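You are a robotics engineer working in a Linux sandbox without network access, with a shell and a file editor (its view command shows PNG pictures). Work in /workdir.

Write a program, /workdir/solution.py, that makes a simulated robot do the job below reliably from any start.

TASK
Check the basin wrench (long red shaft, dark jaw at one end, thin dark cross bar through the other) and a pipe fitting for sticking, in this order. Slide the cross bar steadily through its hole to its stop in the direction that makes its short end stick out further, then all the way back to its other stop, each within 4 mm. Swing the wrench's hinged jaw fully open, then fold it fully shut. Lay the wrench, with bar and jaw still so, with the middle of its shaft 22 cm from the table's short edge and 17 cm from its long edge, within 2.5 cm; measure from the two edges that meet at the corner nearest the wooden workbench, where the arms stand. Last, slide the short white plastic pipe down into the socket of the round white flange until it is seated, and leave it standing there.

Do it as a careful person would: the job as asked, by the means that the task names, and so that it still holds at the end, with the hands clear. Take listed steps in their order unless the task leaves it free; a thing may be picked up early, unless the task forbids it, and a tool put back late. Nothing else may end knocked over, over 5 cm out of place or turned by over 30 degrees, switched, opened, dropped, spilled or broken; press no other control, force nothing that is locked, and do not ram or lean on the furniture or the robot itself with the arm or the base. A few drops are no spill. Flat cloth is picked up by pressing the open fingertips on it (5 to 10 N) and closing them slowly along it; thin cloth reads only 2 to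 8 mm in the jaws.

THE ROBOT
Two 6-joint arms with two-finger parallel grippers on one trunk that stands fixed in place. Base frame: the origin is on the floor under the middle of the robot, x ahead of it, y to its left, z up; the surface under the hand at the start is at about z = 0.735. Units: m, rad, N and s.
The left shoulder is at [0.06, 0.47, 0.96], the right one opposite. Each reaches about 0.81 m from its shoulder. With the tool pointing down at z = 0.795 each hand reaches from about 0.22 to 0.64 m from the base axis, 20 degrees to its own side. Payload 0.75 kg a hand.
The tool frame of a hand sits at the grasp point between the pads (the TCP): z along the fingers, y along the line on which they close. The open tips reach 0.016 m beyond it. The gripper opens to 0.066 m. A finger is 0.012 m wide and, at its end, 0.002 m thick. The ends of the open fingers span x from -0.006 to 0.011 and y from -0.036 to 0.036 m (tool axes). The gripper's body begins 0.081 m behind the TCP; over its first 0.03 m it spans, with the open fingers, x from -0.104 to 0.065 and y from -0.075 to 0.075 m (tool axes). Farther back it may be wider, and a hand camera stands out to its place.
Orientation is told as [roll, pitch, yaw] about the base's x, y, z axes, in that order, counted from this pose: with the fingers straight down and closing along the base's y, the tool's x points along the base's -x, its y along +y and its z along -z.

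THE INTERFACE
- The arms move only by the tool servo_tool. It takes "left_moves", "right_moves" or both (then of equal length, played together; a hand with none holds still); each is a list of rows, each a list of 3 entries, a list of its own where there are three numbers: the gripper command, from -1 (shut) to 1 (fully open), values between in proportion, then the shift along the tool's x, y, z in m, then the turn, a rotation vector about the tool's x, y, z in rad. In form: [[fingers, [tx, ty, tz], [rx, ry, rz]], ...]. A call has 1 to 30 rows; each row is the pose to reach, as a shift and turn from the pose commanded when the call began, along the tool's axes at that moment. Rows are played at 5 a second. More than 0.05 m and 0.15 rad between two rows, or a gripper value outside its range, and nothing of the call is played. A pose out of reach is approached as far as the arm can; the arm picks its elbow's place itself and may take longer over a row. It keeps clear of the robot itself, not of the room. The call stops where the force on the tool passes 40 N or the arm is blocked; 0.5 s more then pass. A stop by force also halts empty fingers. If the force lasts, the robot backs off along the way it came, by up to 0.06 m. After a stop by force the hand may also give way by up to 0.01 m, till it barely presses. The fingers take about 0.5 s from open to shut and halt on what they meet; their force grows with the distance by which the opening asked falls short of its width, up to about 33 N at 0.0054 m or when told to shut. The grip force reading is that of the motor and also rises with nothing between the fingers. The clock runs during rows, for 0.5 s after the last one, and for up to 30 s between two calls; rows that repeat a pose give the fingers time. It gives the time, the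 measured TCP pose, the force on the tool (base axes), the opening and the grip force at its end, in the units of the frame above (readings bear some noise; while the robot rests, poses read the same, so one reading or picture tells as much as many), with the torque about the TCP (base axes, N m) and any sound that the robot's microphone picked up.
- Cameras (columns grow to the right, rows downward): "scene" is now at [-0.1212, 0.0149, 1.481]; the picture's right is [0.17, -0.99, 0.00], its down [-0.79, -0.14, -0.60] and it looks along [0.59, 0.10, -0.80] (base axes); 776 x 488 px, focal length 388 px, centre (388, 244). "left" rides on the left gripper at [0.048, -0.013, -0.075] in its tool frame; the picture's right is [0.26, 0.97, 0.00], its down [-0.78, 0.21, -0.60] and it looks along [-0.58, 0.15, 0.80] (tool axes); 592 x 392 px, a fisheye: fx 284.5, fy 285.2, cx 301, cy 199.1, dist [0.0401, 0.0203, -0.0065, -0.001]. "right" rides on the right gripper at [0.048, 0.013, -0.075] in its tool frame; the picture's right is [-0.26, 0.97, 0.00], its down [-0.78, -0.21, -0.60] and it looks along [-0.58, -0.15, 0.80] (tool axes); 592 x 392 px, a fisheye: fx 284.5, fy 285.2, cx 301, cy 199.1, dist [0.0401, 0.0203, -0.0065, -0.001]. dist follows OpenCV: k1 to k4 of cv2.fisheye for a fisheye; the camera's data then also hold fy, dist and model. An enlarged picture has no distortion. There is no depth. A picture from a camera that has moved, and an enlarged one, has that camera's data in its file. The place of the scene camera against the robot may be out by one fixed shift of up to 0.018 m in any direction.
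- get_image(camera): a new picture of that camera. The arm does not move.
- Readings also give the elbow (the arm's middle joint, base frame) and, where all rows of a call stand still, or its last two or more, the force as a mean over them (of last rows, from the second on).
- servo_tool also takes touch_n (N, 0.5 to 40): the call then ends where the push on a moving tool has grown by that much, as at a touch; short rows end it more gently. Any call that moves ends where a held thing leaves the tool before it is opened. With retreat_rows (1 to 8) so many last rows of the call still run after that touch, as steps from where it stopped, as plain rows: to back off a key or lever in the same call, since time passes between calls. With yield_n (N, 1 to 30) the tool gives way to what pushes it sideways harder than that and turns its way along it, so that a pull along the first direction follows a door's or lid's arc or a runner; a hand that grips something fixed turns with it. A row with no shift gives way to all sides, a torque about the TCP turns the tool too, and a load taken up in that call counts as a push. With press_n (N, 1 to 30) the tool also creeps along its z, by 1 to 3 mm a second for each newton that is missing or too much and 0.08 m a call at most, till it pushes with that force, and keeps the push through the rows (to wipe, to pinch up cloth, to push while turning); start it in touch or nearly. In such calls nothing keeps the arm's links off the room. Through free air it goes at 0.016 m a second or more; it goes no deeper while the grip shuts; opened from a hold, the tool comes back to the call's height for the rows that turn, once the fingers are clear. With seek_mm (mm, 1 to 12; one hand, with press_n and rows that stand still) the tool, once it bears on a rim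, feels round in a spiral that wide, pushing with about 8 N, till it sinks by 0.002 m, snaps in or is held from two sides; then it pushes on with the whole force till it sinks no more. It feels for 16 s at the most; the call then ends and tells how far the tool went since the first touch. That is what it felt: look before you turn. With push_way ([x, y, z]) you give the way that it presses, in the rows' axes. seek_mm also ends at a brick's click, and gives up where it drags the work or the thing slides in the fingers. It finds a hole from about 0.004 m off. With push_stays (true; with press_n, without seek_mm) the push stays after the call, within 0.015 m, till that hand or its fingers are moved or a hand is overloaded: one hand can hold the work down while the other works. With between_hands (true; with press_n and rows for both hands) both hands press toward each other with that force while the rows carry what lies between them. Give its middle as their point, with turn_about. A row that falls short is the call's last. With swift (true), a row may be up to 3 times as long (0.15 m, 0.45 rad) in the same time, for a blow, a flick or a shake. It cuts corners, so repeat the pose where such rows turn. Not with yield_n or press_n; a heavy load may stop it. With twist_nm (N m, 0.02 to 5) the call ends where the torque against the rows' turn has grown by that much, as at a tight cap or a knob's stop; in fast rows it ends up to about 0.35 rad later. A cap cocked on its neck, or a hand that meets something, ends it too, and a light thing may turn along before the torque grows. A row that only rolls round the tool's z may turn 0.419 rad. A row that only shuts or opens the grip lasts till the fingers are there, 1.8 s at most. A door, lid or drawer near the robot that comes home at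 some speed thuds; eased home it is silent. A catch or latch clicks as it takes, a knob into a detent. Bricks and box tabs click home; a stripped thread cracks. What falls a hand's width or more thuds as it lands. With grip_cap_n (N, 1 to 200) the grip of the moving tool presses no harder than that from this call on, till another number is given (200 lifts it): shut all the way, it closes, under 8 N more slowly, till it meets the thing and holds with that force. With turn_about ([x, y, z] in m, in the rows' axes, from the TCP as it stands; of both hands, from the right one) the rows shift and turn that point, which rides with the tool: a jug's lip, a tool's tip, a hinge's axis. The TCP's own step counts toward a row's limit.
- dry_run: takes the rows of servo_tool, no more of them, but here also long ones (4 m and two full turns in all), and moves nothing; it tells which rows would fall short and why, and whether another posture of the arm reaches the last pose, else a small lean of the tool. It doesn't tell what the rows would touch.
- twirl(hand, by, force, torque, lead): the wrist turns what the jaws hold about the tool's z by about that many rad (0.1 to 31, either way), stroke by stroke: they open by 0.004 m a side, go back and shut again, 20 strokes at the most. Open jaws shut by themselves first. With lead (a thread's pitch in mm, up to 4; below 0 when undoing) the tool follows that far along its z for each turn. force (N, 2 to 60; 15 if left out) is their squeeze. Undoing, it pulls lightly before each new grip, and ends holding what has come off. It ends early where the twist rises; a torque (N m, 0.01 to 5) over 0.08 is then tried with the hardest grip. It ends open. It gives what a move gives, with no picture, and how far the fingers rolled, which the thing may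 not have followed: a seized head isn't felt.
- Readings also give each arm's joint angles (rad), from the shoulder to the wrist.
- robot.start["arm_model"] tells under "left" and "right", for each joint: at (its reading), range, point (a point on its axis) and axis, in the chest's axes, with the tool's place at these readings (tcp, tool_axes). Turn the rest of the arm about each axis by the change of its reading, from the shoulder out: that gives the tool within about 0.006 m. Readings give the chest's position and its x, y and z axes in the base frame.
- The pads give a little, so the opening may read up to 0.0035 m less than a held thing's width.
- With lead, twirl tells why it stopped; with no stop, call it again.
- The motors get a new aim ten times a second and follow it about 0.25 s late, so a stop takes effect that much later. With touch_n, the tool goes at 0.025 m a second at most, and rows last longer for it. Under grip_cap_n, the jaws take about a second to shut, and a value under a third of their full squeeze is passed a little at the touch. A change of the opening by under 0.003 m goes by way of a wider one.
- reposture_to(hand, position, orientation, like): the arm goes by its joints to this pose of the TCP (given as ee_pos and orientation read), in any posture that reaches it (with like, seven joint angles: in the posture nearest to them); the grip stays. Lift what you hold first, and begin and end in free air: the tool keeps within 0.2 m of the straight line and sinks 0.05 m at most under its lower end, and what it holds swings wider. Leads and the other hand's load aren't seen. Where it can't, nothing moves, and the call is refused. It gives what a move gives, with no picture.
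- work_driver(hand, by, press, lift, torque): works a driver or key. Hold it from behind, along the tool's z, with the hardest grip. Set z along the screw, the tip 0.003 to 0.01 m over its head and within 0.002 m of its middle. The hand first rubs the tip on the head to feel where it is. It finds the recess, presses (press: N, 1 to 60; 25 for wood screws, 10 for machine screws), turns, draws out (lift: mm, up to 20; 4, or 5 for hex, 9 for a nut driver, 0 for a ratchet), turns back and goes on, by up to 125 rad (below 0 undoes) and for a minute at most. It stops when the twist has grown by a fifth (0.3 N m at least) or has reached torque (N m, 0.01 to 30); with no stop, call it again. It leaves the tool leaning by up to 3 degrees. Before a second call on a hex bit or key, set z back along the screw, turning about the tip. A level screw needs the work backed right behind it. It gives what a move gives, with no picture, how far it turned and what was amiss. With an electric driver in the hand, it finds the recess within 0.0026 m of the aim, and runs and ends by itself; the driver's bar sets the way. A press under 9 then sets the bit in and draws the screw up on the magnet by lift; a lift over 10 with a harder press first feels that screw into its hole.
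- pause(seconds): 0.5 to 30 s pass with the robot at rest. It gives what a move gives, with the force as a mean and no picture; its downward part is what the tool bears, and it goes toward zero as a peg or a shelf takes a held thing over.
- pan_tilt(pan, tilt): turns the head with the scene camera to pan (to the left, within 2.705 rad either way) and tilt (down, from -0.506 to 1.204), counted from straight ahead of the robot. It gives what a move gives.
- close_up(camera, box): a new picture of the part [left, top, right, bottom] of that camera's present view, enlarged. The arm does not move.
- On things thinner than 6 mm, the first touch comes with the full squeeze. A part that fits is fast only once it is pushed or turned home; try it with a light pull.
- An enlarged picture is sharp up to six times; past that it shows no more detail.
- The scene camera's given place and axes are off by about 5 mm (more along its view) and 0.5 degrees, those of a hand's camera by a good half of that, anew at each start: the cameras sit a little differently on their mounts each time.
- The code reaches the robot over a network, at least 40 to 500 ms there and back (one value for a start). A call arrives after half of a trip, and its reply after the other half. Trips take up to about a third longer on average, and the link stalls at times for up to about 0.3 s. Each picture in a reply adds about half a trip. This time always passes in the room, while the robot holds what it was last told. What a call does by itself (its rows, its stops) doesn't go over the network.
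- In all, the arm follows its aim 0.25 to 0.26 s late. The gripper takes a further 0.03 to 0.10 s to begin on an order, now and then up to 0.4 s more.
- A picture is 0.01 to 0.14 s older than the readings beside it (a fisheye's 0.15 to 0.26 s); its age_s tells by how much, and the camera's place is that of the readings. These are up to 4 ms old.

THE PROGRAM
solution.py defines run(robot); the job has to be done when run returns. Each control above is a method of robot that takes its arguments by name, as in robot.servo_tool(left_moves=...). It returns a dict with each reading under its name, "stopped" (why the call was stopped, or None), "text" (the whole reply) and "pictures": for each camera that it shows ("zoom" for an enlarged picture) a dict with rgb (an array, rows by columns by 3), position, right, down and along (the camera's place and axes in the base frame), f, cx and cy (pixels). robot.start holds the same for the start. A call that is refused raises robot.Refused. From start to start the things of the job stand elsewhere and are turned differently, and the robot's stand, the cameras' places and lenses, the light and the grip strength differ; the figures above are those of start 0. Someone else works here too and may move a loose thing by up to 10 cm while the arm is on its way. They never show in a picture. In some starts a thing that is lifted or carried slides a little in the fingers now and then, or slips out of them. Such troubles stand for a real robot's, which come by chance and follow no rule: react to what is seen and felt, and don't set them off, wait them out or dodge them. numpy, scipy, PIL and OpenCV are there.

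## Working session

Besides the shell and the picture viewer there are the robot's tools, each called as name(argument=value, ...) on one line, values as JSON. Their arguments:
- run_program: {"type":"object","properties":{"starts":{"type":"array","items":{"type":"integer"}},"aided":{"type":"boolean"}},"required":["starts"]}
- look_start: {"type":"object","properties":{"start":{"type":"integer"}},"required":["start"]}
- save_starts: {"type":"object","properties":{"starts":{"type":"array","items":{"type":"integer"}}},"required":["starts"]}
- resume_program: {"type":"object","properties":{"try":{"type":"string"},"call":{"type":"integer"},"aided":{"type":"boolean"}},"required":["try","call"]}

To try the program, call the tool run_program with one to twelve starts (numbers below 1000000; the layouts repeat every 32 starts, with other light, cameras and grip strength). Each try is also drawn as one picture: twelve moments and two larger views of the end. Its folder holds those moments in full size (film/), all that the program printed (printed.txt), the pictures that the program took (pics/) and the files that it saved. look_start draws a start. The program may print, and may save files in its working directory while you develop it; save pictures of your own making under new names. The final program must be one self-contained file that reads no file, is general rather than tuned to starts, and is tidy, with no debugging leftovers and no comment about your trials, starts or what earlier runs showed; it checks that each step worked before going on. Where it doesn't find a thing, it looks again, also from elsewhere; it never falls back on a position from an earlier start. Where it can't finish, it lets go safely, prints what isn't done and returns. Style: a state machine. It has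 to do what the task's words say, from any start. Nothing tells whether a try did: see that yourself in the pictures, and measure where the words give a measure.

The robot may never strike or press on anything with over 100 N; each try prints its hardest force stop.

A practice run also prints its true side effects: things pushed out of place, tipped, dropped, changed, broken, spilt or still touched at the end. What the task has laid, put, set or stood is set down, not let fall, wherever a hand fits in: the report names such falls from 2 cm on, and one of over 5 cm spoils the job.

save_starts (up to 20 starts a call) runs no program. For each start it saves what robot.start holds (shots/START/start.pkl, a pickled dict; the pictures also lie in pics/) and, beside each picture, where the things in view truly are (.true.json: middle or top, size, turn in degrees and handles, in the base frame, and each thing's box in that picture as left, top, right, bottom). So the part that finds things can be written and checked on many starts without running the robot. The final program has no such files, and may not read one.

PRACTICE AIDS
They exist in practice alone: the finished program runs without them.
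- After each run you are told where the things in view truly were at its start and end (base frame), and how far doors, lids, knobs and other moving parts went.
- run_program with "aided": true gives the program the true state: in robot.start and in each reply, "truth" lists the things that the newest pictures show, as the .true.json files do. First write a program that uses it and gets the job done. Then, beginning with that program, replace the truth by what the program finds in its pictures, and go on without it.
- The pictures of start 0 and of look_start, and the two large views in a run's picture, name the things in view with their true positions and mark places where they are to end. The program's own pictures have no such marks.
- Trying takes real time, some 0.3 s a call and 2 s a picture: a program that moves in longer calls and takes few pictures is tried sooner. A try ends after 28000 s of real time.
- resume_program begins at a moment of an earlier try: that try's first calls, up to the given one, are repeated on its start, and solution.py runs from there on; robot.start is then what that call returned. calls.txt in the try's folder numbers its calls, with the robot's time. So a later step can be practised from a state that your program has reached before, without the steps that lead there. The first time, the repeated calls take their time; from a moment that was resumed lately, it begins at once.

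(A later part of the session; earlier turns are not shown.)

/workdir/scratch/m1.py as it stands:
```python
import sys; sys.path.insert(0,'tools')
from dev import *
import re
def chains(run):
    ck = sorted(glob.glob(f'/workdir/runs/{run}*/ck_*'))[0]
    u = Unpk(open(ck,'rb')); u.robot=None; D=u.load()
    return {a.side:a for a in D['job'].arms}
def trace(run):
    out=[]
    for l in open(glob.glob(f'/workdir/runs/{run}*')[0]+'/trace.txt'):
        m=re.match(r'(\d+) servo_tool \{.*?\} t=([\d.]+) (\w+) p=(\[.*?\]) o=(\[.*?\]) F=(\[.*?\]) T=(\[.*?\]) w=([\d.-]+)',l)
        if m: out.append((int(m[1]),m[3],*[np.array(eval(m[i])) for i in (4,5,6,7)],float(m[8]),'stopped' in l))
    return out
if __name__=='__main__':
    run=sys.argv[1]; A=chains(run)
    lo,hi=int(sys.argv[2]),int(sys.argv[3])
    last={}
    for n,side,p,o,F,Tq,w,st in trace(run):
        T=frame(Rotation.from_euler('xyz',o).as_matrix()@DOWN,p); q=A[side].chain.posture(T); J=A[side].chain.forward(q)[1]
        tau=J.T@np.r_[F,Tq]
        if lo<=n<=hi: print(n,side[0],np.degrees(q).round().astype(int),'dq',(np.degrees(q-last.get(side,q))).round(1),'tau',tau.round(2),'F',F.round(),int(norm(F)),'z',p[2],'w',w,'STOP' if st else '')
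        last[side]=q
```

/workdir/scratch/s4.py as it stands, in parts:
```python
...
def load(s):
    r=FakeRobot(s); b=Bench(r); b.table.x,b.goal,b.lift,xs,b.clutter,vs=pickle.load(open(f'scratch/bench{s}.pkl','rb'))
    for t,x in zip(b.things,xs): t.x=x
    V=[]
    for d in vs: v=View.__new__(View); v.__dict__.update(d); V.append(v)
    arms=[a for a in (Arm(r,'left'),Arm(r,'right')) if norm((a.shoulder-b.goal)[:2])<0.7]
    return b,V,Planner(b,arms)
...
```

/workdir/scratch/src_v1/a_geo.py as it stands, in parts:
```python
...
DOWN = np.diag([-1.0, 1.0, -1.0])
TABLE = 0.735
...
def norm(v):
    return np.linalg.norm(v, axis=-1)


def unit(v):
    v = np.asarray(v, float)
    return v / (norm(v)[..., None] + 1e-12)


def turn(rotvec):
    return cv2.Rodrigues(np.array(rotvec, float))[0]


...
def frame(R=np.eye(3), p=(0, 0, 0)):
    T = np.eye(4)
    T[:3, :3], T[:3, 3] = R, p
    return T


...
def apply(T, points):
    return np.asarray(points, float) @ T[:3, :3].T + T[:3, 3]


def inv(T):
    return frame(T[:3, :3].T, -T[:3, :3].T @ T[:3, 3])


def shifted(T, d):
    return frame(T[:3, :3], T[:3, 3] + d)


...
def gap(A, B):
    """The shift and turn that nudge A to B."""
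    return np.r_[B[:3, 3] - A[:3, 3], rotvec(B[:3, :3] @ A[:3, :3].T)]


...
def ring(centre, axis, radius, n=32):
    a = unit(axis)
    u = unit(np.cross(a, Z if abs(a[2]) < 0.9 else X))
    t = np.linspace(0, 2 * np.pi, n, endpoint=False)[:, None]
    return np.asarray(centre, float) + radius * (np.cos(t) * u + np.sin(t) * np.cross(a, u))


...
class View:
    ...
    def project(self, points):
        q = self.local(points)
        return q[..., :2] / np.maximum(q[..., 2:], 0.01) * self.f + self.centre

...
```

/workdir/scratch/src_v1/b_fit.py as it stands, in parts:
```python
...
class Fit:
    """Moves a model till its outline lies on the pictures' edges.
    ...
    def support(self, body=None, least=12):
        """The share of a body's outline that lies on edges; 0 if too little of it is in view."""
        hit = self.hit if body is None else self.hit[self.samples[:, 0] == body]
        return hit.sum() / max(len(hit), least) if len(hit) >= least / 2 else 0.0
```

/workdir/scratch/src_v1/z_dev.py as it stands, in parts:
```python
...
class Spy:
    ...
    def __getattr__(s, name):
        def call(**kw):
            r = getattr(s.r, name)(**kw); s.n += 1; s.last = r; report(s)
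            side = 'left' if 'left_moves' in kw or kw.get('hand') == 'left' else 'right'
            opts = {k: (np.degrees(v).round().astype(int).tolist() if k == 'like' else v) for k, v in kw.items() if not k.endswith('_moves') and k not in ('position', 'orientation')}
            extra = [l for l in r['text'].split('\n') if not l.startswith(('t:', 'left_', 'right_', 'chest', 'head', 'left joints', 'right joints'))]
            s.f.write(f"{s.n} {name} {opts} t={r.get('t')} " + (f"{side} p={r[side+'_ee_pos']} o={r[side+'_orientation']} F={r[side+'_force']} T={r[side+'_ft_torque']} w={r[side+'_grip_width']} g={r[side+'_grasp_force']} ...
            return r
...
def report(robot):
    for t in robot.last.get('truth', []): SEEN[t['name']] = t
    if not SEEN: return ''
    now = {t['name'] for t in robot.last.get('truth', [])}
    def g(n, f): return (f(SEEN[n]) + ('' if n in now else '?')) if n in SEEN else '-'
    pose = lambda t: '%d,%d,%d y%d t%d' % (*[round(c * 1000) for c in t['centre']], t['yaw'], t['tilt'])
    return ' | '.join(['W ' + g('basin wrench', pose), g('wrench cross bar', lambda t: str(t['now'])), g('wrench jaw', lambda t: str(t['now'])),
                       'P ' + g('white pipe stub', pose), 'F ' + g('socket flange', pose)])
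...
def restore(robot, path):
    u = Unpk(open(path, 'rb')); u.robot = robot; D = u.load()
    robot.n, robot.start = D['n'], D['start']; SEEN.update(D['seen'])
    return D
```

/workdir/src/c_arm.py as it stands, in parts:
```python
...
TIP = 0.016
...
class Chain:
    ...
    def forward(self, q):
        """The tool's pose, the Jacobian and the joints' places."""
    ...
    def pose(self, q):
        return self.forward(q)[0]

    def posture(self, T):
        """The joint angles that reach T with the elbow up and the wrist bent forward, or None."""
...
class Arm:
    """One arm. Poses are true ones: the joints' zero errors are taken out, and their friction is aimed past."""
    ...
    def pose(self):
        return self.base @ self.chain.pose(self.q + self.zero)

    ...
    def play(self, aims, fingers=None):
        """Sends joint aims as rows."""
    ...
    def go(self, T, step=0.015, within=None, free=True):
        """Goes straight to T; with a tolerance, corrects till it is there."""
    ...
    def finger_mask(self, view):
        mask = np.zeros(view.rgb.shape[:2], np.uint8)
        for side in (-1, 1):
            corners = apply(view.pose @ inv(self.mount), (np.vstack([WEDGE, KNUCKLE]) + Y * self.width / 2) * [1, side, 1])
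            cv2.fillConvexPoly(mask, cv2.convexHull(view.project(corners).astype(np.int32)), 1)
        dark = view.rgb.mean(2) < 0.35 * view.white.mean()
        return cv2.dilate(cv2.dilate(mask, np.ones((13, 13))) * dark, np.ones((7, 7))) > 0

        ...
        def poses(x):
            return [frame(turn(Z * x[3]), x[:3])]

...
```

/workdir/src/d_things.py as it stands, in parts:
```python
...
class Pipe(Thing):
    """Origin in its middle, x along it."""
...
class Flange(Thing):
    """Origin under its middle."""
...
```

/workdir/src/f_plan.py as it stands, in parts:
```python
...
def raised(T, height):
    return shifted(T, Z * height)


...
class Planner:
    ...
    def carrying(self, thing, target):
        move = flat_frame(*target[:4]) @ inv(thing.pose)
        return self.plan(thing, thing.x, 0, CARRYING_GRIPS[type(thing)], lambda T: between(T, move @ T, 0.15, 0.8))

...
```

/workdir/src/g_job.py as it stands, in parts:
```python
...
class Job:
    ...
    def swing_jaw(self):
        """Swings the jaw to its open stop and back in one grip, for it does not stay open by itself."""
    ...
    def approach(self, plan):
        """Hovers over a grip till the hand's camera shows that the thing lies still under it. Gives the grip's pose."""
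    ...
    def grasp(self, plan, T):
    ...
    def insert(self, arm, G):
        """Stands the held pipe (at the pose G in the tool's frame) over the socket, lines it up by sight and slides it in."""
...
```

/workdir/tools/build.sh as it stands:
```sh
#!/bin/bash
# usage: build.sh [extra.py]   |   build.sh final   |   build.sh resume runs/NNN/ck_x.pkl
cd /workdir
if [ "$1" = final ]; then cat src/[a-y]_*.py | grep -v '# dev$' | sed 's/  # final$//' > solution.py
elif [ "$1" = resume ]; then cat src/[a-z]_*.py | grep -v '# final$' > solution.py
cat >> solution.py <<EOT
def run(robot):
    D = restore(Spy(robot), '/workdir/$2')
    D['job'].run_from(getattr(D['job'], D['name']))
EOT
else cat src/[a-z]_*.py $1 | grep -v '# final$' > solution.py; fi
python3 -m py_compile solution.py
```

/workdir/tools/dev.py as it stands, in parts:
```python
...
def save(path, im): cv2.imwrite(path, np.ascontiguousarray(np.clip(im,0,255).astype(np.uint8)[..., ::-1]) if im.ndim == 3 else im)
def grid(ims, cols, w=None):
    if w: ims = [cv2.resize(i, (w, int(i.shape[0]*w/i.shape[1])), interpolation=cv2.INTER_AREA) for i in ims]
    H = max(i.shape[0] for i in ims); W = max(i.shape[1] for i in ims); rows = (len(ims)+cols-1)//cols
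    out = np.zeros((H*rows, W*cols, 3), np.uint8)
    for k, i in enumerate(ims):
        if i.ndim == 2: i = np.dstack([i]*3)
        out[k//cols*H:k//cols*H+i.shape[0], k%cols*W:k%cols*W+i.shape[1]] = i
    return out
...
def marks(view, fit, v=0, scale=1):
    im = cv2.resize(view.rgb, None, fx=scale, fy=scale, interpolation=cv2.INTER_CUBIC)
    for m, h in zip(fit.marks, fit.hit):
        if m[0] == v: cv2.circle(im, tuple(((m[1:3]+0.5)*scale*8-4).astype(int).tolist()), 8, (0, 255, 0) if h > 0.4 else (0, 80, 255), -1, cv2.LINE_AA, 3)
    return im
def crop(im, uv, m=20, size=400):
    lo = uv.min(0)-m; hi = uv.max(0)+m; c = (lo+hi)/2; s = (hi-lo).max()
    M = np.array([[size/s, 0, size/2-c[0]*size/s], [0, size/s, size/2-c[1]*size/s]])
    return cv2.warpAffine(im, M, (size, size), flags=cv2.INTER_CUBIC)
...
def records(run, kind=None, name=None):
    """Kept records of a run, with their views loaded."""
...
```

```bash
cd /workdir; python3 scratch/m1.py 028_start18 100 113; cat > scratch/m5.py <<'EOF'
import sys; sys.path.insert(0,'scratch'); from m1 import *
for run in ('022_start0','022_start25','022_start9','028_start3','028_start18','028_start22'):
    A=chains(run)
    for s in ('left','right'):
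        rows=[]
        for n,side,p,o,F,Tq,w,st in trace(run):
            if side!=s or w<0.06: continue
            T=frame(Rotation.from_euler('xyz',o).as_matrix()@DOWN,p); q=A[side].chain.posture(T); J=A[side].chain.forward(q)[1]
            rows.append(np.r_[J.T@np.r_[F,Tq], abs(J[2,1])])
        r=np.array(rows); r=r[r[:,6]>0.4]
        if len(r)>5: print(run,s,len(r),' '.join('q%d %.2f %.2f |'%(j+1,*np.percentile(r[:,j],[5,95])) for j in range(6)))
EOF
python3 scratch/m5.py
```

```text
100 l [46 49 63 -2 62 97] dq [ 64.3  69.2 -49.3  -2.2 -25.4 116.3] tau [-0.26  2.55  7.15 -0.    5.07 -0.04] F [-18.  18.   3.] 25 z 0.801 w 0.066 
102 l [46 49 63 -2 62 98] dq [ 0.2  0.2 -0.5 -0.3  0.1  0.3] tau [0.14 1.76 6.1  0.2  4.23 0.01] F [-17.  17.   3.] 23 z 0.8015 w 0.0301 
103 l [46 51 64 -2 59 98] dq [-0.1  1.9  0.7 -0.1 -2.8  0. ] tau [-0.12 -3.67 -3.05 -0.07 -0.84  0.06] F [ 4. -4.  5.] 7 z 0.7804 w 0.0301 
104 l [46 51 64 -2 58 98] dq [-0.1  0.5  0.5  0.1 -1.  -0.1] tau [ 0.12 -3.99 -3.44  0.02 -1.03  0.04] F [ 5. -5.  6.] 8 z 0.7731 w 0.0301 
105 l [46 53 64 -2 57 98] dq [-0.   1.1  0.1 -0.  -1.2  0. ] tau [-0.11 -3.53 -2.55 -0.04 -0.49  0.03] F [ 3. -3.  6.] 6 z 0.7616 w 0.0301 
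106 l [46 53 64 -2 56 98] dq [ 0.   0.8  0.1 -0.  -0.9  0. ] tau [ 0.36 -4.21 -3.63  0.15 -1.11  0.08] F [ 5. -6.  6.] 9 z 0.7534 w 0.0301 
107 l [45 53 64 -2 56 97] dq [-0.1  0.   0.   0.3 -0.  -0.4] tau [ 0.49 -1.14  3.06  0.06  2.73 -0.  ] F [-12.  11.   7.] 18 z 0.753 w 0.0171 
108 l [46 53 64 -2 58 97] dq [ 0.1 -0.2 -0.7 -0.1  2.1  0.1] tau [-0.3  10.99  2.85 -0.07 -2.18 -0.07] F [  8.  -7. -24.] 26 z 0.7574 w 0.0171 
109 l [45 53 64 -2 59 97] dq [-0.   0.   0.1 -0.   0.3 -0. ] tau [-0.47  4.93  7.56 -0.13  4.12 -0.07] F [-15.  17.  -1.] 22 z 0.7566 w 0.0171 STOP
110 l [46 53 64 -3 57 98] dq [ 0.1  0.   0.1 -0.5 -1.8  0.5] tau [ 0.2   3.79  5.47  0.06  2.84 -0.02] F [-12.  11.  -2.] 16 z 0.7567 w 0.0171 STOP
111 l [46 53 64 -2 56 98] dq [-0.   0.1  0.   0.1 -0.4 -0. ] tau [ 0.37  4.54 -1.32  0.12 -2.59 -0.04] F [ 11. -12. -13.] 21 z 0.7559 w 0.0171 
112 l [46 53 64 -2 57 98] dq [-0.  -0.6 -0.2  0.1  0.1 -0.1] tau [-0.43  4.59  2.71 -0.06  0.3  -0.01] F [-1.  2. -8.] 8 z 0.7628 w 0.0323 
113 l [46 46 63 -2 62 98] dq [-0.  -6.5 -0.8  0.1  5.9 -0.1] tau [0.82 5.03 3.52 0.29 0.65 0.03] F [-4.  2. -9.] 9 z 0.829 w 0.0323 
022_start0 left 36 q1 -1.03 0.79 | q2 -2.10 4.94 | q3 -6.00 6.63 | q4 -0.48 0.24 | q5 -3.99 4.73 | q6 -0.09 0.07 |
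022_start0 right 25 q1 -0.75 1.14 | q2 -0.94 3.82 | q3 -4.54 6.21 | q4 -0.34 0.22 | q5 -3.07 3.92 | q6 -0.06 0.08 |
022_start25 left 18 q1 -0.93 1.22 | q2 -2.53 3.63 | q3 -4.04 5.13 | q4 -0.30 0.27 | q5 -2.46 3.30 | q6 -0.10 0.11 |
022_start25 right 25 q1 -0.75 1.36 | q2 -3.07 4.69 | q3 -2.56 4.63 | q4 -0.46 0.24 | q5 -1.66 3.45 | q6 -0.10 0.07 |
022_start9 left 35 q1 -1.01 1.37 | q2 -2.66 3.54 | q3 -4.46 5.83 | q4 -0.28 0.25 | q5 -3.13 3.79 | q6 -0.09 0.11 |
022_start9 right 21 q1 -1.39 1.24 | q2 -0.49 4.18 | q3 -4.95 5.69 | q4 -0.56 0.65 | q5 -3.28 4.02 | q6 -0.10 0.05 |
028_start3 left 22 q1 -0.64 1.29 | q2 -2.20 4.04 | q3 -4.35 5.84 | q4 -0.30 0.33 | q5 -2.51 4.08 | q6 -0.10 0.11 |
028_start3 right 12 q1 -0.63 1.41 | q2 -2.83 5.40 | q3 -4.42 5.51 | q4 -0.57 0.36 | q5 -3.15 3.67 | q6 -0.10 0.08 |
028_start18 left 22 q1 -1.78 1.44 | q2 0.33 4.45 | q3 -4.71 7.16 | q4 -0.49 0.55 | q5 -2.68 5.18 | q6 -0.11 0.11 |
028_start18 right 17 q1 -0.76 1.50 | q2 -2.63 4.98 | q3 -5.32 6.79 | q4 -0.54 0.13 | q5 -3.61 4.98 | q6 -0.08 0.08 |
028_start22 left 20 q1 -3.09 1.08 | q2 0.10 3.48 | q3 -4.48 5.90 | q4 -0.36 0.72 | q5 -2.44 5.30 | q6 -0.08 0.09 |
028_start22 right 17 q1 -2.45 1.07 | q2 -3.30 4.71 | q3 -5.29 6.13 | q4 -0.70 0.55 | q5 -3.60 4.39 | q6 -0.09 0.09 |
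```

```bash
cd /workdir; sed -i 's/        tau=J.T@np.r_\[F,Tq\]/        W=A[side].chain.forward(q)[2][4]; tau=J.T@np.r_[F,Tq+np.cross(W-p,F)]/' scratch/m1.py; grep -n "w=0.01[67]" runs/028_start3/trace.txt runs/028_start22/trace.txt | cut -c1-60 | awk '{print $1}' | tr '\n' ' '; python3 scratch/m1.py 028_start18 105 113;  python3 scratch/m1.py 028_start3 110 135 | grep -B1 -A1 "w 0.01[67]"; python3 scratch/m1.py 028_start22 90 135 | grep -B1 -A1 "w 0.01[67]"
```

```text
runs/028_start3/trace.txt:129:129 runs/028_start3/trace.txt:130:130 runs/028_start3/trace.txt:131:131 runs/028_start3/trace.txt:132:132 runs/028_start3/trace.txt:133:133 runs/028_start3/trace.txt:134:134 runs/028_start22/trace.txt:121:121 runs/028_start22/trace.txt:122:122 runs/028_start22/trace.txt:123:123 runs/028_start22/trace.txt:124:124 runs/028_start22/trace.txt:125:125 runs/028_start22/trace.txt:126:126 105 l [46 53 64 -2 57 98] dq [-0.   1.1  0.1 -0.  -1.2  0. ] tau [-0.14 -2.6  -1.62  0.03  0.44  0.03] F [ 3. -3.  6.] 6 z 0.7616 w 0.0301 
106 l [46 53 64 -2 56 98] dq [ 0.   0.8  0.1 -0.  -0.9  0. ] tau [ 0.29 -2.62 -2.04  0.08  0.48  0.08] F [ 5. -6.  6.] 9 z 0.7534 w 0.0301 
107 l [45 53 64 -2 56 97] dq [-0.1  0.   0.   0.3 -0.  -0.4] tau [ 0.56 -4.26 -0.06 -0.12 -0.39 -0.  ] F [-12.  11.   7.] 18 z 0.753 w 0.0171 
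108 l [46 53 64 -2 58 97] dq [ 0.1 -0.2 -0.7 -0.1  2.1  0.1] tau [-0.36 12.75  4.61 -0.03 -0.42 -0.07] F [  8.  -7. -24.] 26 z 0.7574 w 0.0171 
109 l [45 53 64 -2 59 97] dq [-0.   0.   0.1 -0.   0.3 -0. ] tau [-0.32  0.39  3.02 -0.07 -0.42 -0.07] F [-15.  17.  -1.] 22 z 0.7566 w 0.0171 STOP
110 l [46 53 64 -3 57 98] dq [ 0.1  0.   0.1 -0.5 -1.8  0.5] tau [ 0.31  0.54  2.23 -0.09 -0.41 -0.02] F [-12.  11.  -2.] 16 z 0.7567 w 0.0171 STOP
111 l [46 53 64 -2 56 98] dq [-0.   0.1  0.   0.1 -0.4 -0. ] tau [ 0.25  7.56  1.69  0.02  0.43 -0.04] F [ 11. -12. -13.] 21 z 0.7559 w 0.0171 
112 l [46 53 64 -2 57 98] dq [-0.  -0.6 -0.2  0.1  0.1 -0.1] tau [-0.39  3.96  2.08  0.01 -0.33 -0.01] F [-1.  2. -8.] 8 z 0.7628 w 0.0323 
113 l [46 46 63 -2 62 98] dq [-0.  -6.5 -0.8  0.1  5.9 -0.1] tau [ 0.8   3.93  2.41 -0.04 -0.44  0.03] F [-4.  2. -9.] 9 z 0.829 w 0.0323 
128 l [  37   38   98   23   38 -113] dq [-0.1  1.2  0.1  0.3 -1.1 -0.4] tau [ 0.73 -1.91 -1.29 -0.07  0.45 -0.04] F [ 2. -3.  5.] 6 z 0.7564 w 0.0296 
129 l [  37   38   98   23   38 -113] dq [-0.  -0.   0.1  0.2 -0.3 -0.2] tau [ 0.36 -2.98 -1.88 -0.24  0.55 -0.11] F [ 3. -2.  8.] 8 z 0.7562 w 0.0175 
130 l [  37   35   98   21   40 -112] dq [ 0.  -2.6  0.4 -1.2  2.2  1.2] tau [ 0.2   6.71  0.44  0.16 -0.4   0.07] F [ 10.  -8. -16.] 20 z 0.7746 w 0.0166 
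131 l [ 54  45  79 -10  39  -4] dq [ 16.6  10.  -19.2 -31.6  -0.5 107.8] tau [-0.35  0.6   3.91  0.13 -0.51  0.09] F [-13.  19.  -2.] 22 z 0.7731 w 0.0166 
132 l [ 54  46  79 -10  38  -4] dq [ 0.1  0.8  0.1 -0.3 -0.8  0.1] tau [-0.46 -1.3  -1.04  0.29  0.53  0.03] F [ 3. -3.  4.] 5 z 0.7657 w 0.0166 
133 l [ 54  46  79 -10  37  -4] dq [-0.2  0.6  0.1  0.2 -1.3 -0.2] tau [ 0.22 -2.64 -0.2   0.19  0.48 -0.03] F [-3.  4.  6.] 8 z 0.7607 w 0.0175 
134 l [ 54  46  79 -10  37  -4] dq [-0.   0.  -0.1  0.   0.1 -0.1] tau [ 0.08  4.03  2.67  0.07 -0.47  0.02] F [-3.  4. -9.] 10 z 0.7608 w 0.0174 
135 l [ 54  46  79 -10  37  -5] dq [-0.  -0.1  0.1  0.3 -0.4 -0.2] tau [ 0.21  3.26  0.57 -0.05  0.42 -0.04] F [ 4. -6. -6.] 9 z 0.7617 w 0.0297 
120 l [51 37 97  0 45 98] dq [ 0.1  1.3  0.1 -0.4 -1.4  0.4] tau [-0.69 -1.93 -1.7   0.08  0.18  0.03] F [ 4. -2.  5.] 6 z 0.7526 w 0.0297 
121 l [51 37 97  0 45 98] dq [-0.  -0.   0.1  0.2 -0.1 -0.2] tau [-0.11 -3.07 -2.48 -0.08  0.48 -0.01] F [ 4. -4.  8.] 9 z 0.7524 w 0.0167 
122 l [51 35 97  0 47 98] dq [ 0.  -2.7  0.1 -0.1  2.  -0.1] tau [-0.15  6.9   3.82  0.11 -0.33  0.01] F [ -1.   2. -16.] 16 z 0.773 w 0.0167 
123 l [ 50  54  60   0  65 109] dq [ -0.8  19.3 -36.8   0.   18.3  11.1] tau [-0.23  0.61  3.63  0.1  -0.47 -0.03] F [-18.  22.  -2.] 28 z 0.7649 w 0.0167 
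124 l [ 50  55  60   0  65 109] dq [ 0.1  1.  -0.7  0.  -0.5 -0.1] tau [ 0.02  0.69  3.25 -0.03  0.37 -0.02] F [-14.  17.  -0.] 21 z 0.7581 w 0.0167 
125 l [ 50  55  61   0  63 109] dq [ 0.   0.2  0.8  0.  -1.1 -0.2] tau [-0.33 -3.24 -2.    0.12  0.54  0.02] F [ 4. -4.  7.] 8 z 0.7527 w 0.0167 
126 l [ 50  55  61   0  63 109] dq [ 0. -0.  0. -0.  0.  0.] tau [-0.02  5.19  1.81 -0.06 -0.22 -0.  ] F [  3.  -4. -10.] 11 z 0.7529 w 0.0167 
127 l [ 50  55  60   0  64 109] dq [-0.  -0.  -0.2 -0.   0.1  0. ] tau [ 0.01  3.49  2.27 -0.04 -0.4  -0.06] F [-4.  5. -7.] 9 z 0.7539 w 0.0298 
```

View /workdir/runs/028_start18/film.png

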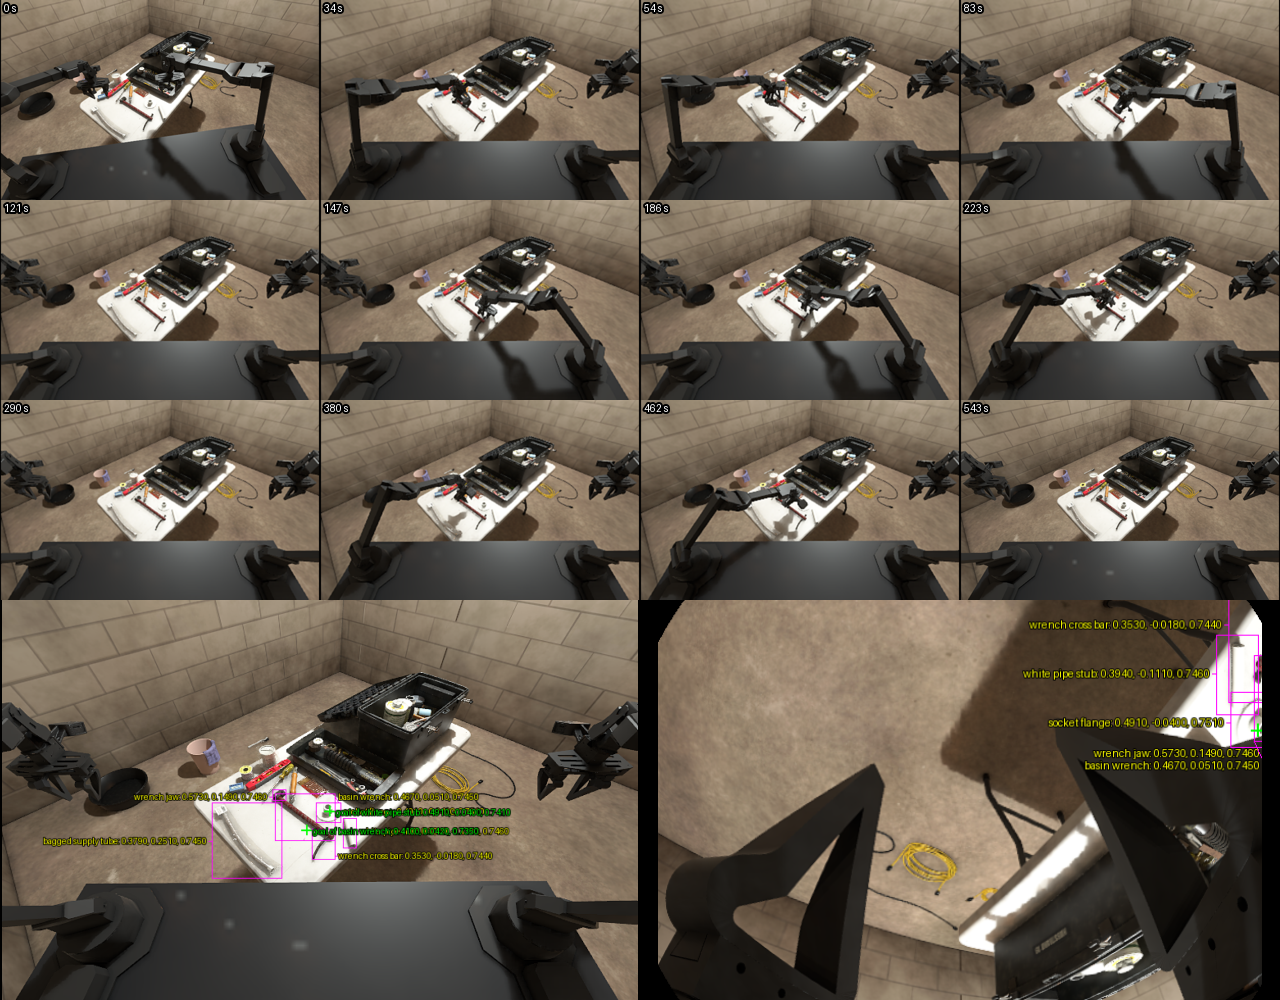

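```bash
cd /workdir; cat > scratch/m6.py <<'EOF'
import sys; sys.path.insert(0,'scratch'); from m1 import *
for run in sorted(glob.glob('runs/02[2-8]*'))+sorted(glob.glob('runs/01[0-9]*')):
    run=os.path.basename(run)
    try: A=chains(run)
    except Exception: A=chains('028_start3')
    last={}; 
    try: tr=trace(run)
    except Exception: continue
    for n,side,p,o,F,Tq,w,st in tr:
        T=frame(Rotation.from_euler('xyz',o).as_matrix()@DOWN,p); q=A[side].chain.posture(T)
        if q is None: continue
        _,J,P=A[side].chain.forward(q); tau=J.T@np.r_[F,Tq+np.cross(P[4]-p,F)]
        dq=np.degrees(q-last.get(side,q)); last[side]=q
        if 0.0155<w<0.018 and tau[1]>5.5: print(run,n,side[0],np.degrees(q[1:3]).round(),'reach %.2f'%-J[2,1],'dq',dq[1:3].round(1),'tau',tau[1:3].round(1),'z',p[2],'STOP' if st else '')
EOF
python3 scratch/m6.py | head -70
```

```text
022_start0 176 l [50. 67.] reach 0.53 dq [-0.8 -2.1] tau [5.7 4.1] z 0.7687 
022_start0 247 l [46. 81.] reach 0.53 dq [-6.5 13. ] tau [ 7.3 -0.8] z 0.7545 
022_start0 248 l [45. 81.] reach 0.54 dq [-0.3  0.2] tau [7.7 1.1] z 0.7575 
022_start9 80 l [40. 90.] reach 0.46 dq [-7.5 14.7] tau [7.8 0.2] z 0.7558 
022_start9 81 l [40. 90.] reach 0.47 dq [-0.3 -0.3] tau [7.7 3.5] z 0.7594 
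022_start9 183 l [51. 69.] reach 0.54 dq [-1.8  3.3] tau [7.7 0.2] z 0.7531 
022_start9 184 l [50. 70.] reach 0.54 dq [-0.7  1. ] tau [8.4 0.4] z 0.7552 
028_start18 108 l [53. 64.] reach 0.56 dq [-0.2 -0.7] tau [12.8  4.6] z 0.7574 
028_start18 111 l [53. 64.] reach 0.57 dq [0.1 0. ] tau [7.6 1.7] z 0.7559 
028_start18 133 l [54. 63.] reach 0.57 dq [-0. -0.] tau [10.6  2. ] z 0.7528 
028_start18 135 l [54. 63.] reach 0.57 dq [ 0.1 -0.2] tau [5.5 2.3] z 0.7541 
028_start18 157 l [55. 62.] reach 0.57 dq [-0.3  0.7] tau [8.2 0.4] z 0.751 
028_start18 181 l [55. 62.] reach 0.57 dq [-0.   0.2] tau [6.9 0.1] z 0.7554 
028_start18 201 l [58. 56.] reach 0.57 dq [-0.   0.1] tau [11.5  1.9] z 0.7554 
028_start18 203 l [58. 56.] reach 0.57 dq [-0.  -0.1] tau [5.8 4.2] z 0.7568 
028_start18 225 l [59. 55.] reach 0.58 dq [0.  0.2] tau [7.  0.2] z 0.7547 
028_start18 248 r [62. 51.] reach 0.66 dq [-0.1  0.2] tau [7.5 3.3] z 0.7562 
028_start22 122 l [35. 97.] reach 0.45 dq [-2.7  0.1] tau [6.9 3.8] z 0.773 
028_start3 130 l [35. 98.] reach 0.47 dq [-2.6  0.4] tau [6.7 0.4] z 0.7746 
```

```bash
cd /workdir; ls runs/028_start18 | grep ck_ | head -8; cat > scratch/e5.py <<'EOF'
def run(robot):
    global log
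    import glob
    D = restore(Spy(robot), sorted(glob.glob('/workdir/runs/028_start18/ck_*swing_jaw.pkl'))[0])
    job = D['job']; R = job.robot; w = job.wrench
    log = lambda *a: None
    target = w.x + [-0.02, 0.03, 0, 0, 0, 0]
    plan = job.planner.carrying(w, target)
    arm, T = plan.arm, job.approach(plan); s = arm.side
    job.grasp(plan, T)
    def tau():
        r = R.last; _, J, P = arm.chain.forward(arm.q); F = np.array(r[s + '_force'])
        return (J.T @ np.r_[F, np.array(r[s + '_ft_torque']) + np.cross(P[4] - r[s + '_ee_pos'], F)])[1:3].round(1), int(norm(F)), round(-J[2, 1], 3)
    inward = unit((arm.shoulder - T[:3, 3]) * [1, 1, 0])
    for k in range(5):
        q0 = arm.q.copy(); print('AT', np.degrees(q0).round(1), tau())
        try:
            for d in np.arange(0.04, 0.161, 0.015):
                arm.play([q0 + [0, -d, -0.03, 0, 0, 0]] * 3)
                print('  ', round(d, 3), np.degrees(arm.q - q0)[1:3].round(2), tau())
                if q0[1] - arm.q[1] > 0.03: break
        except Trouble as t: print('stop', tau())
        try:
            arm.go(raised(T, -0.001), 0.004, free=False)
            T = shifted(T, inward * 0.012)
            arm.go(raised(T, -0.003), 0.003, free=False); print(' dragged', (gap(T, arm.pose) * 1000).round(1), tau(), report(R))
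        except Trouble as t: print('stop drag', tau())
EOF
tools/build.sh scratch/e5.py
```

```text
ck_050_survey.pkl
ck_056_slide_bar_out.pkl
ck_070_slide_bar_out.pkl
ck_084_slide_bar_back.pkl
ck_098_swing_jaw.pkl
ck_114_survey.pkl
ck_121_swing_jaw.pkl
ck_138_survey.pkl
```

resume_program(try="028_start18", call=98, aided=true)

```text
start 18: the program ran to its end; ended at 271 s after 45 calls; force stops 3, the hardest at 40 N; side effects: basin wrench is still touched; picture: runs/029_start18/film.png
truly, at the start (base frame, m): wrench cross bar middle [0.338, -0.007, 0.744], slid to 0.008 (shut 0.0, open 0.03); wrench jaw middle [0.557, 0.159, 0.746], turned to 0.2 degrees (shut 0.0, open 60.0); basin wrench middle [0.449, 0.064, 0.745], turned 46.0 degrees; white pipe stub middle [0.394, -0.111, 0.746], turned -172.0 degrees; socket flange middle [0.491, -0.04, 0.751], turned 133.0 degrees; bagged supply tube middle [0.379, 0.251, 0.745], turned 43.0 degrees; rubber eraser block middle [0.552, -0.177, 0.747], turned 35.0 degrees; large roller wheel middle [0.537, 0.104, 0.747], turned to 0.7 degrees (shut 0.0, open 360.0); rubber stopper middle [0.574, -0.202, 0.746], turned 45.0 degrees; square key middle [0.58, -0.175, 0.742], turned -56.0 degrees; dark nut middle [0.588, -0.166, 0.741], turned 45.0 degrees; brad box middle [0.604, 0.317, 0.746], turned 108.0 degrees; brass slug middle [0.6, -0.157, 0.741], turned 45.0 degrees; steel coupler middle [0.604, -0.177, 0.744], turned 45.0 degrees; carpenter pencil middle [0.604, -0.139, 0.741], turned 27.0 degrees; rubber washer middle [0.623, -0.156, 0.74], turned 45.0 degrees
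truly, at the end (base frame, m): wrench cross bar middle [0.308, 0.026, 0.748], slid to 0.005 (shut 0.0, open 0.03); wrench jaw middle [0.521, 0.201, 0.749], turned to 0.6 degrees (shut 0.0, open 60.0); basin wrench middle [0.417, 0.101, 0.751], turned 49.0 degrees; folding table top [0.778, -0.141, 0.735], turned -45.0 degrees; white pipe stub middle [0.394, -0.111, 0.746], turned -172.0 degrees; socket flange middle [0.491, -0.04, 0.751], turned 133.0 degrees; large roller wheel middle [0.537, 0.104, 0.747], turned to 0.7 degrees (shut 0.0, open 360.0); bagged supply tube middle [0.379, 0.251, 0.745], turned 43.0 degrees; spline roller middle [0.625, 0.099, 0.747], turned -3.0 degrees; midget wrench pouch middle [0.622, 0.021, 0.738], turned 44.0 degrees; large screwdriver middle [0.639, 0.158, 0.748], turned 153.0 degrees; torpedo level middle [0.683, 0.198, 0.747], turned 136.0 degrees; brad box middle [0.604, 0.317, 0.746], turned 108.0 degrees; small roller wheel middle [0.713, 0.095, 0.747], turned to 0.4 degrees (shut 0.0, open 360.0); carpenter pencil middle [0.604, -0.139, 0.741], turned 27.0 degrees; half-inch wrench middle [0.689, -0.042, 0.741], turned 45.0 degrees
truly, parts that move: wrench cross bar slides from 0 (shut) to 30 (open) mm: 8 at the start, 0 to 30 on the way, 5 at the end; wrench jaw turns from 0 (shut) to 60 (open) degrees: 0.2 at the start, 0.2 to 1.2 on the way, 0.6 at the end; large roller wheel turns from 0 (shut) to 360 (open) degrees: 0.7 at the start, 0.7 to 0.7 on the way, 0.7 at the end; small roller wheel turns from 0 (shut) to 360 (open) degrees: 0.4 at the start, 0.4 to 0.4 on the way, 0.4 at the end
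82] (array([15.2,  4.4]), 35, np.float64(0.568))
stop (array([1.2, 2.2]), 14, np.float64(0.567))
 dragged [ 1.2 -2.2  0.1 -8.  -8.1 -2.1] (array([ 7.5, -0.4]), 32, np.float64(0.554)) W 448,70,745 y49 t2 | 0.0003 | 0.4 | P 394,-111,746 y-172 t0 | F 491,-40,751 y133 t0
AT [45.6 51.1 69.2 -2.3 52.9 97.9] (array([ 7.5, -0.4]), 32, np.float64(0.554))
   0.04 [ 0.07 -0.96] (array([7. , 4.4]), 14, np.float64(0.559))
   0.055 [-0.08 -0.85] (array([8.8, 3.8]), 16, np.float64(0.56))
   0.07 [-0.07 -1.01] (array([11.1,  4. ]), 23, np.float64(0.561))
   0.085 [-0.14 -0.98] (array([13.5,  2.6]), 38, np.float64(0.561))
stop (array([1.2, 2.4]), 14, np.float64(0.561))
 dragged [ 1.7 -2.   0.5 -6.9 -8.8  3.7] (array([ 6.8, -0.7]), 30, np.float64(0.542)) W 440,78,746 y50 t2 | 0.0003 | 0.4 | P 394,-111,746 y-172 t0 | F 491,-40,751 y133 t0
AT [45.6 48.9 73.6 -2.5 50.7 98.4] (array([ 6.8, -0.7]), 30, np.float64(0.542))
   0.04 [-0.05 -1.03] (array([6.7, 4.4]), 15, np.float64(0.549))
   0.055 [-0.3  -1.28] (array([8.4, 2.6]), 19, np.float64(0.552))
   0.07 [-0.39 -1.32] (array([10.9,  3.4]), 24, np.float64(0.551))
   0.085 [-0.38 -1.41] (array([12.1,  3.2]), 29, np.float64(0.552))
   0.1 [-0.43 -1.5 ] (array([13.9,  4. ]), 32, np.float64(0.552))
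stop (array([0.7, 0.4]), 2, np.float64(0.552))
 dragged [  3.9  -4.5   5.8 -15.1 -14.2  -2.6] (array([ 4.8, -1.4]), 25, np.float64(0.533)) W 434,84,751 y49 t8 | 0.0031 | 0.5 | P 394,-111,746 y-172 t0 | F 491,-40,751 y133 t0
AT [45.6 46.5 77.5 -2.3 48.7 97.8] (array([ 4.8, -1.4]), 25, np.float64(0.533))
   0.04 [ 0.06 -0.9 ] (array([7.1, 3.6]), 14, np.float64(0.538))
   0.055 [-0.3 -1. ] (array([8.6, 2.8]), 19, np.float64(0.54))
   0.07 [-1.05 -1.11] (array([8.5, 3.5]), 17, np.float64(0.543))
   0.085 [-1.95 -1.23] (array([8.9, 2.7]), 20, np.float64(0.546))
 dragged [  3.4  -3.4   5.8 -14.7 -14.6  -3.7] (array([ 5.1, -1.5]), 25, np.float64(0.52)) W 425,93,751 y49 t8 | 0.0039 | 0.5 | P 394,-111,746 y-172 t0 | F 491,-40,751 y133 t0
AT [45.5 44.3 81.9 -2.3 46.5 97.8] (array([ 5.1, -1.5]), 25, np.float64(0.52))
   0.04 [ 0.   -0.73] (array([6.7, 4. ]), 14, np.float64(0.525))
   0.055 [-0.3  -0.99] (array([8.1, 3.3]), 16, np.float64(0.527))
   0.07 [-1.22 -0.94] (array([8.5, 2.8]), 18, np.float64(0.53))
   0.085 [-2.1  -0.98] (array([8.2, 2.3]), 19, np.float64(0.533))
 dragged [  4.1  -4.5   6.  -17.2 -15.2   0.9] (array([ 4.2, -1.9]), 24, np.float64(0.509)) W 417,101,751 y49 t8 | 0.005 | 0.6 | P 394,-111,746 y-172 t0 | F 491,-40,751 y133 t0
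```

```bash
cd /workdir; cat > scratch/m7.py <<'EOF'
import sys; sys.path.insert(0,'scratch'); from m1 import *
for run in sys.argv[1:]:
    A=chains(run); first=True
    for r in pickle.load(open(glob.glob(f'runs/{run}*')[0]+'/log.pkl','rb')):
        if r['kind']=='move' and 0.0155<r['width']<0.018:
            t=r['truth']; w,j,b=t['basin wrench'],t['wrench jaw'],t['wrench cross bar']
            if first and len(sys.argv)==2: print(w,j,b); first=False
            Rz=turn(Z*np.radians(w['yaw'])); a=A[r['side']]; T=a.base@a.chain.pose(r['q']+a.zero)
            key=[k for k in j if 'axis' in k][0]
            print(run,r['side'][0],'jaw axis',(np.array(j[key])@Rz).round(2),'tilt',w['tilt'],'z',w['centre'][2],'tool z',(T[:3,2]@Rz).round(2),'tip',((apply(T,[0.004,0,TIP])-w['centre'])@Rz*1000).round(),'w',r['width'],'bar',b['now'])
EOF
python3 scratch/m7.py 028_start3;  python3 scratch/m7.py 028_start22 022_start0 022_start9 022_start25
```

```text
{'name': 'basin wrench', 'centre': [0.41, 0.153, 0.763], 'size': [0.28, 0.02, 0.022], 'yaw': 48.0, 'tilt': 7, 'foot_top_z': [0.746, 0.78]} {'name': 'wrench jaw', 'centre': [0.516, 0.251, 0.759], 'moves': 'turns', 'axis': [-0.07, 0.11, 0.99], 'pivot': [0.502, 0.26, 0.756], 'now': 0.0, 'shut_open': [0.0, 60.0]} {'name': 'wrench cross bar', 'centre': [0.297, 0.082, 0.761], 'moves': 'slides', 'axis': [0.74, -0.66, 0.12], 'now': 0.0005, 'shut_open': [0.0, 0.03]}
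028_start3 l jaw axis [0.03 0.13 0.99] tilt 7 z 0.763 tool z [-0.24 -0.15 -0.96] tip [ 5.  1. -4.] w 0.0166 bar 0.0005
028_start3 l jaw axis [0.03 0.13 0.99] tilt 8 z 0.758 tool z [-0.25 -0.14 -0.96] tip [ 3. -5. -2.] w 0.0166 bar 0.0005
028_start3 l jaw axis [0.03 0.14 0.99] tilt 8 z 0.751 tool z [-0.24 -0.15 -0.96] tip [ 3. -5. -3.] w 0.0166 bar 0.0005
028_start3 l jaw axis [-0.    0.06  1.  ] tilt 3 z 0.746 tool z [-0.25 -0.14 -0.96] tip [ 3. -5. -3.] w 0.0175 bar 0.0005
028_start22 l jaw axis [-0.01  0.01  1.  ] tilt 1 z 0.766 tool z [-0.   -0.01 -1.  ] tip [ 7.  2. -9.] w 0.0167 bar 0.0002
028_start22 l jaw axis [-0.01 -0.01  1.  ] tilt 0 z 0.758 tool z [ 0.  0. -1.] tip [ 7.  0. -9.] w 0.0167 bar 0.0002
028_start22 l jaw axis [-0.01 -0.01  1.  ] tilt 0 z 0.751 tool z [ 0.  0. -1.] tip [ 7.  1. -9.] w 0.0167 bar 0.0002
028_start22 l jaw axis [0. 0. 1.] tilt 0 z 0.745 tool z [-0. -0. -1.] tip [ 8. -0. -8.] w 0.0167 bar 0.0002
022_start0 l jaw axis [-0.06  0.    1.  ] tilt 3 z 0.768 tool z [ 0.05  0.   -1.  ] tip [30. -0. -7.] w 0.0169 bar 0.0007
022_start0 l jaw axis [ 0.02 -0.    1.  ] tilt 1 z 0.762 tool z [-0.02  0.   -1.  ] tip [29.  0. -8.] w 0.0169 bar 0.0007
022_start0 l jaw axis [0.01 0.01 1.  ] tilt 0 z 0.747 tool z [-0.01 -0.   -1.  ] tip [30. -1. -8.] w 0.0169 bar 0.0007
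022_start0 l jaw axis [ 0.02 -0.01  1.  ] tilt 1 z 0.748 tool z [-0.25 -0.   -0.97] tip [ 6. -0. -8.] w 0.0167 bar 0.0005
022_start0 l jaw axis [ 0.   -0.01  1.  ] tilt 1 z 0.747 tool z [-0.25  0.   -0.97] tip [ 6. -0. -8.] w 0.0167 bar 0.0005
022_start0 l jaw axis [0. 0. 1.] tilt 0 z 0.746 tool z [ 0.01  0.   -1.  ] tip [27.  0. -9.] w 0.0165 bar 0.0005
022_start0 l jaw axis [0. 0. 1.] tilt 0 z 0.746 tool z [-0.01 -0.   -1.  ] tip [26. -0. -9.] w 0.0165 bar 0.0005
022_start0 l jaw axis [-0.01 -0.02  1.  ] tilt 1 z 0.745 tool z [-0.23  0.02 -0.97] tip [-15.   5.  -7.] w 0.0167 bar 0.0005
022_start0 l jaw axis [ 0.01 -0.01  1.  ] tilt 1 z 0.748 tool z [-0.24  0.01 -0.97] tip [-15.   5.  -7.] w 0.0167 bar 0.0005
022_start0 l jaw axis [0.02 0.   1.  ] tilt 1 z 0.749 tool z [-0.25 -0.01 -0.97] tip [-16.   5.  -7.] w 0.0167 bar 0.0005
022_start0 l jaw axis [-0.01 -0.01  1.  ] tilt 1 z 0.749 tool z [ 0.01  0.   -1.  ] tip [28.  2. -9.] w 0.0166 bar 0.0005
022_start0 l jaw axis [-0.   -0.01  1.  ] tilt 0 z 0.751 tool z [-0. -0. -1.] tip [27.  2. -9.] w 0.0166 bar 0.0005
022_start0 l jaw axis [-0.   -0.01  1.  ] tilt 0 z 0.745 tool z [ 0.  0. -1.] tip [28.  1. -9.] w 0.0166 bar 0.0005
022_start9 l jaw axis [-0.01 -0.03  1.  ] tilt 2 z 0.747 tool z [ 0.01  0.03 -1.  ] tip [ 1.  2. -7.] w 0.0168 bar 0.0087
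022_start9 l jaw axis [0. 0. 1.] tilt 0 z 0.751 tool z [-0. -0. -1.] tip [ 1.  2. -7.] w 0.0168 bar 0.0087
022_start9 l jaw axis [-0.01  0.01  1.  ] tilt 1 z 0.75 tool z [ 0.   -0.01 -1.  ] tip [ 1.  2. -7.] w 0.0168 bar 0.0087
022_start9 l jaw axis [ 0.15 -0.02  0.99] tilt 9 z 0.777 tool z [ 0.24  0.02 -0.97] tip [-17.   3.  -4.] w 0.0169 bar 0.001
022_start9 l jaw axis [0.03 0.01 1.  ] tilt 2 z 0.751 tool z [ 0.25 -0.   -0.97] tip [-16.   3.  -6.] w 0.0169 bar 0.001
022_start9 l jaw axis [-0.01  0.01  1.  ] tilt 1 z 0.745 tool z [ 0.25 -0.   -0.97] tip [-16.   3.  -6.] w 0.0169 bar 0.001
022_start9 l jaw axis [-0.01 -0.02  1.  ] tilt 1 z 0.746 tool z [ 0.24  0.02 -0.97] tip [-16.   3.  -5.] w 0.0168 bar 0.0021
022_start9 l jaw axis [0. 0. 1.] tilt 0 z 0.748 tool z [ 0.24  0.   -0.97] tip [-16.   2.  -5.] w 0.0168 bar 0.0021
022_start9 l jaw axis [-0.02  0.02  1.  ] tilt 1 z 0.75 tool z [ 0.25 -0.01 -0.97] tip [-16.   2.  -6.] w 0.0168 bar 0.0021
022_start25 l jaw axis [-0.01 -0.02  1.  ] tilt 1 z 0.781 tool z [ 0.    0.02 -1.  ] tip [ 2.  4. -7.] w 0.017 bar 0.0007
022_start25 l jaw axis [-0.   -0.01  1.  ] tilt 1 z 0.747 tool z [-0.    0.02 -1.  ] tip [ 2.  5. -7.] w 0.017 bar 0.0007
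022_start25 l jaw axis [-0.01  0.01  1.  ] tilt 1 z 0.746 tool z [ 0.   -0.01 -1.  ] tip [ 2.  4. -7.] w 0.017 bar 0.0007
```

```bash
cd /workdir; tools/build.sh; cat > scratch/v2.py <<'EOF'
import sys; sys.path.insert(0,'tools'); from dev import *
fl=Flange()
def fits_of(r, prior):
    view=r['views'][0]; G=r['G']
    a=Arm.__new__(Arm); a.mount=r['mount']; a.width=0.0198; view.blind=a.finger_mask(view)
    bodies = fl.bodies + [Pipe.bodies[0][:1]]
    return [Fit([view], bodies, lambda x: fl.poses(x) + [view.pose @ inv(r['mount']) @ G], np.r_[prior[:2]+(dx,dy),TABLE,0],
                    (0.005, 0.005, 0.001, 0), (0.004, 0.002, 0.001, 0.0005)) for dx, dy in itertools.product((0, -0.006, 0.006), repeat=2)]
if __name__=='__main__':
  ims=[]
  for run in ('028_start3','028_start22'):
    for r in records(run,'insert')[:5]:
        t=r['truth']; true=np.array(t['white pipe stub']['centre'])-t['socket flange']['centre']
        mid=(r['tool']@r['G'])[:3,3]; prior=mid-true
        F=fits_of(r,prior); best=max(F,key=lambda f:f.support(0)+f.support(1)); old=max(F,key=lambda f:f.support(1))
        print(run,' sum:',((best.x[:2]-prior[:2])*1000).round(1),round(best.support(0),2),round(best.support(1),2),' boss only:',((old.x[:2]-prior[:2])*1000).round(1),round(old.support(0),2),round(old.support(1),2))
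        v=r['views'][0]; ims.append(crop(marks(v,best,scale=2),2*v.project(ring(best.x[:3],Z,0.047)),10,400))
  save('scratch/a.png',grid(ims,5))
EOF
python3 scratch/v2.py
```

```text
028_start3  sum: [ 0.5 -3.1] 0.98 0.73  boss only: [ 0.5 -3.1] 0.98 0.73
028_start3  sum: [ 0.8 -0.2] 0.85 0.81  boss only: [5.2 2.2] 0.11 0.95
028_start3  sum: [ 0.  -0.1] 0.73 0.81  boss only: [ 0.  -0.1] 0.73 0.81
028_start3  sum: [ 1.2 -0.6] 1.0 0.81  boss only: [ 1.2 -0.6] 1.0 0.81
028_start22  sum: [1.  0.4] 0.97 0.85  boss only: [1.  0.4] 0.97 0.85
028_start22  sum: [1.4 0.9] 0.9 0.73  boss only: [0.8 1.9] 0.73 0.76
028_start22  sum: [0.8 0.5] 0.83 0.71  boss only: [0.8 0.5] 0.83 0.71
028_start22  sum: [ 0.6 -0.6] 0.82 0.81  boss only: [ 0.6 -0.6] 0.82 0.81
028_start22  sum: [ 1.2 -0.9] 0.81 0.8  boss only: [6.9 9.9] 0.07 0.82
```

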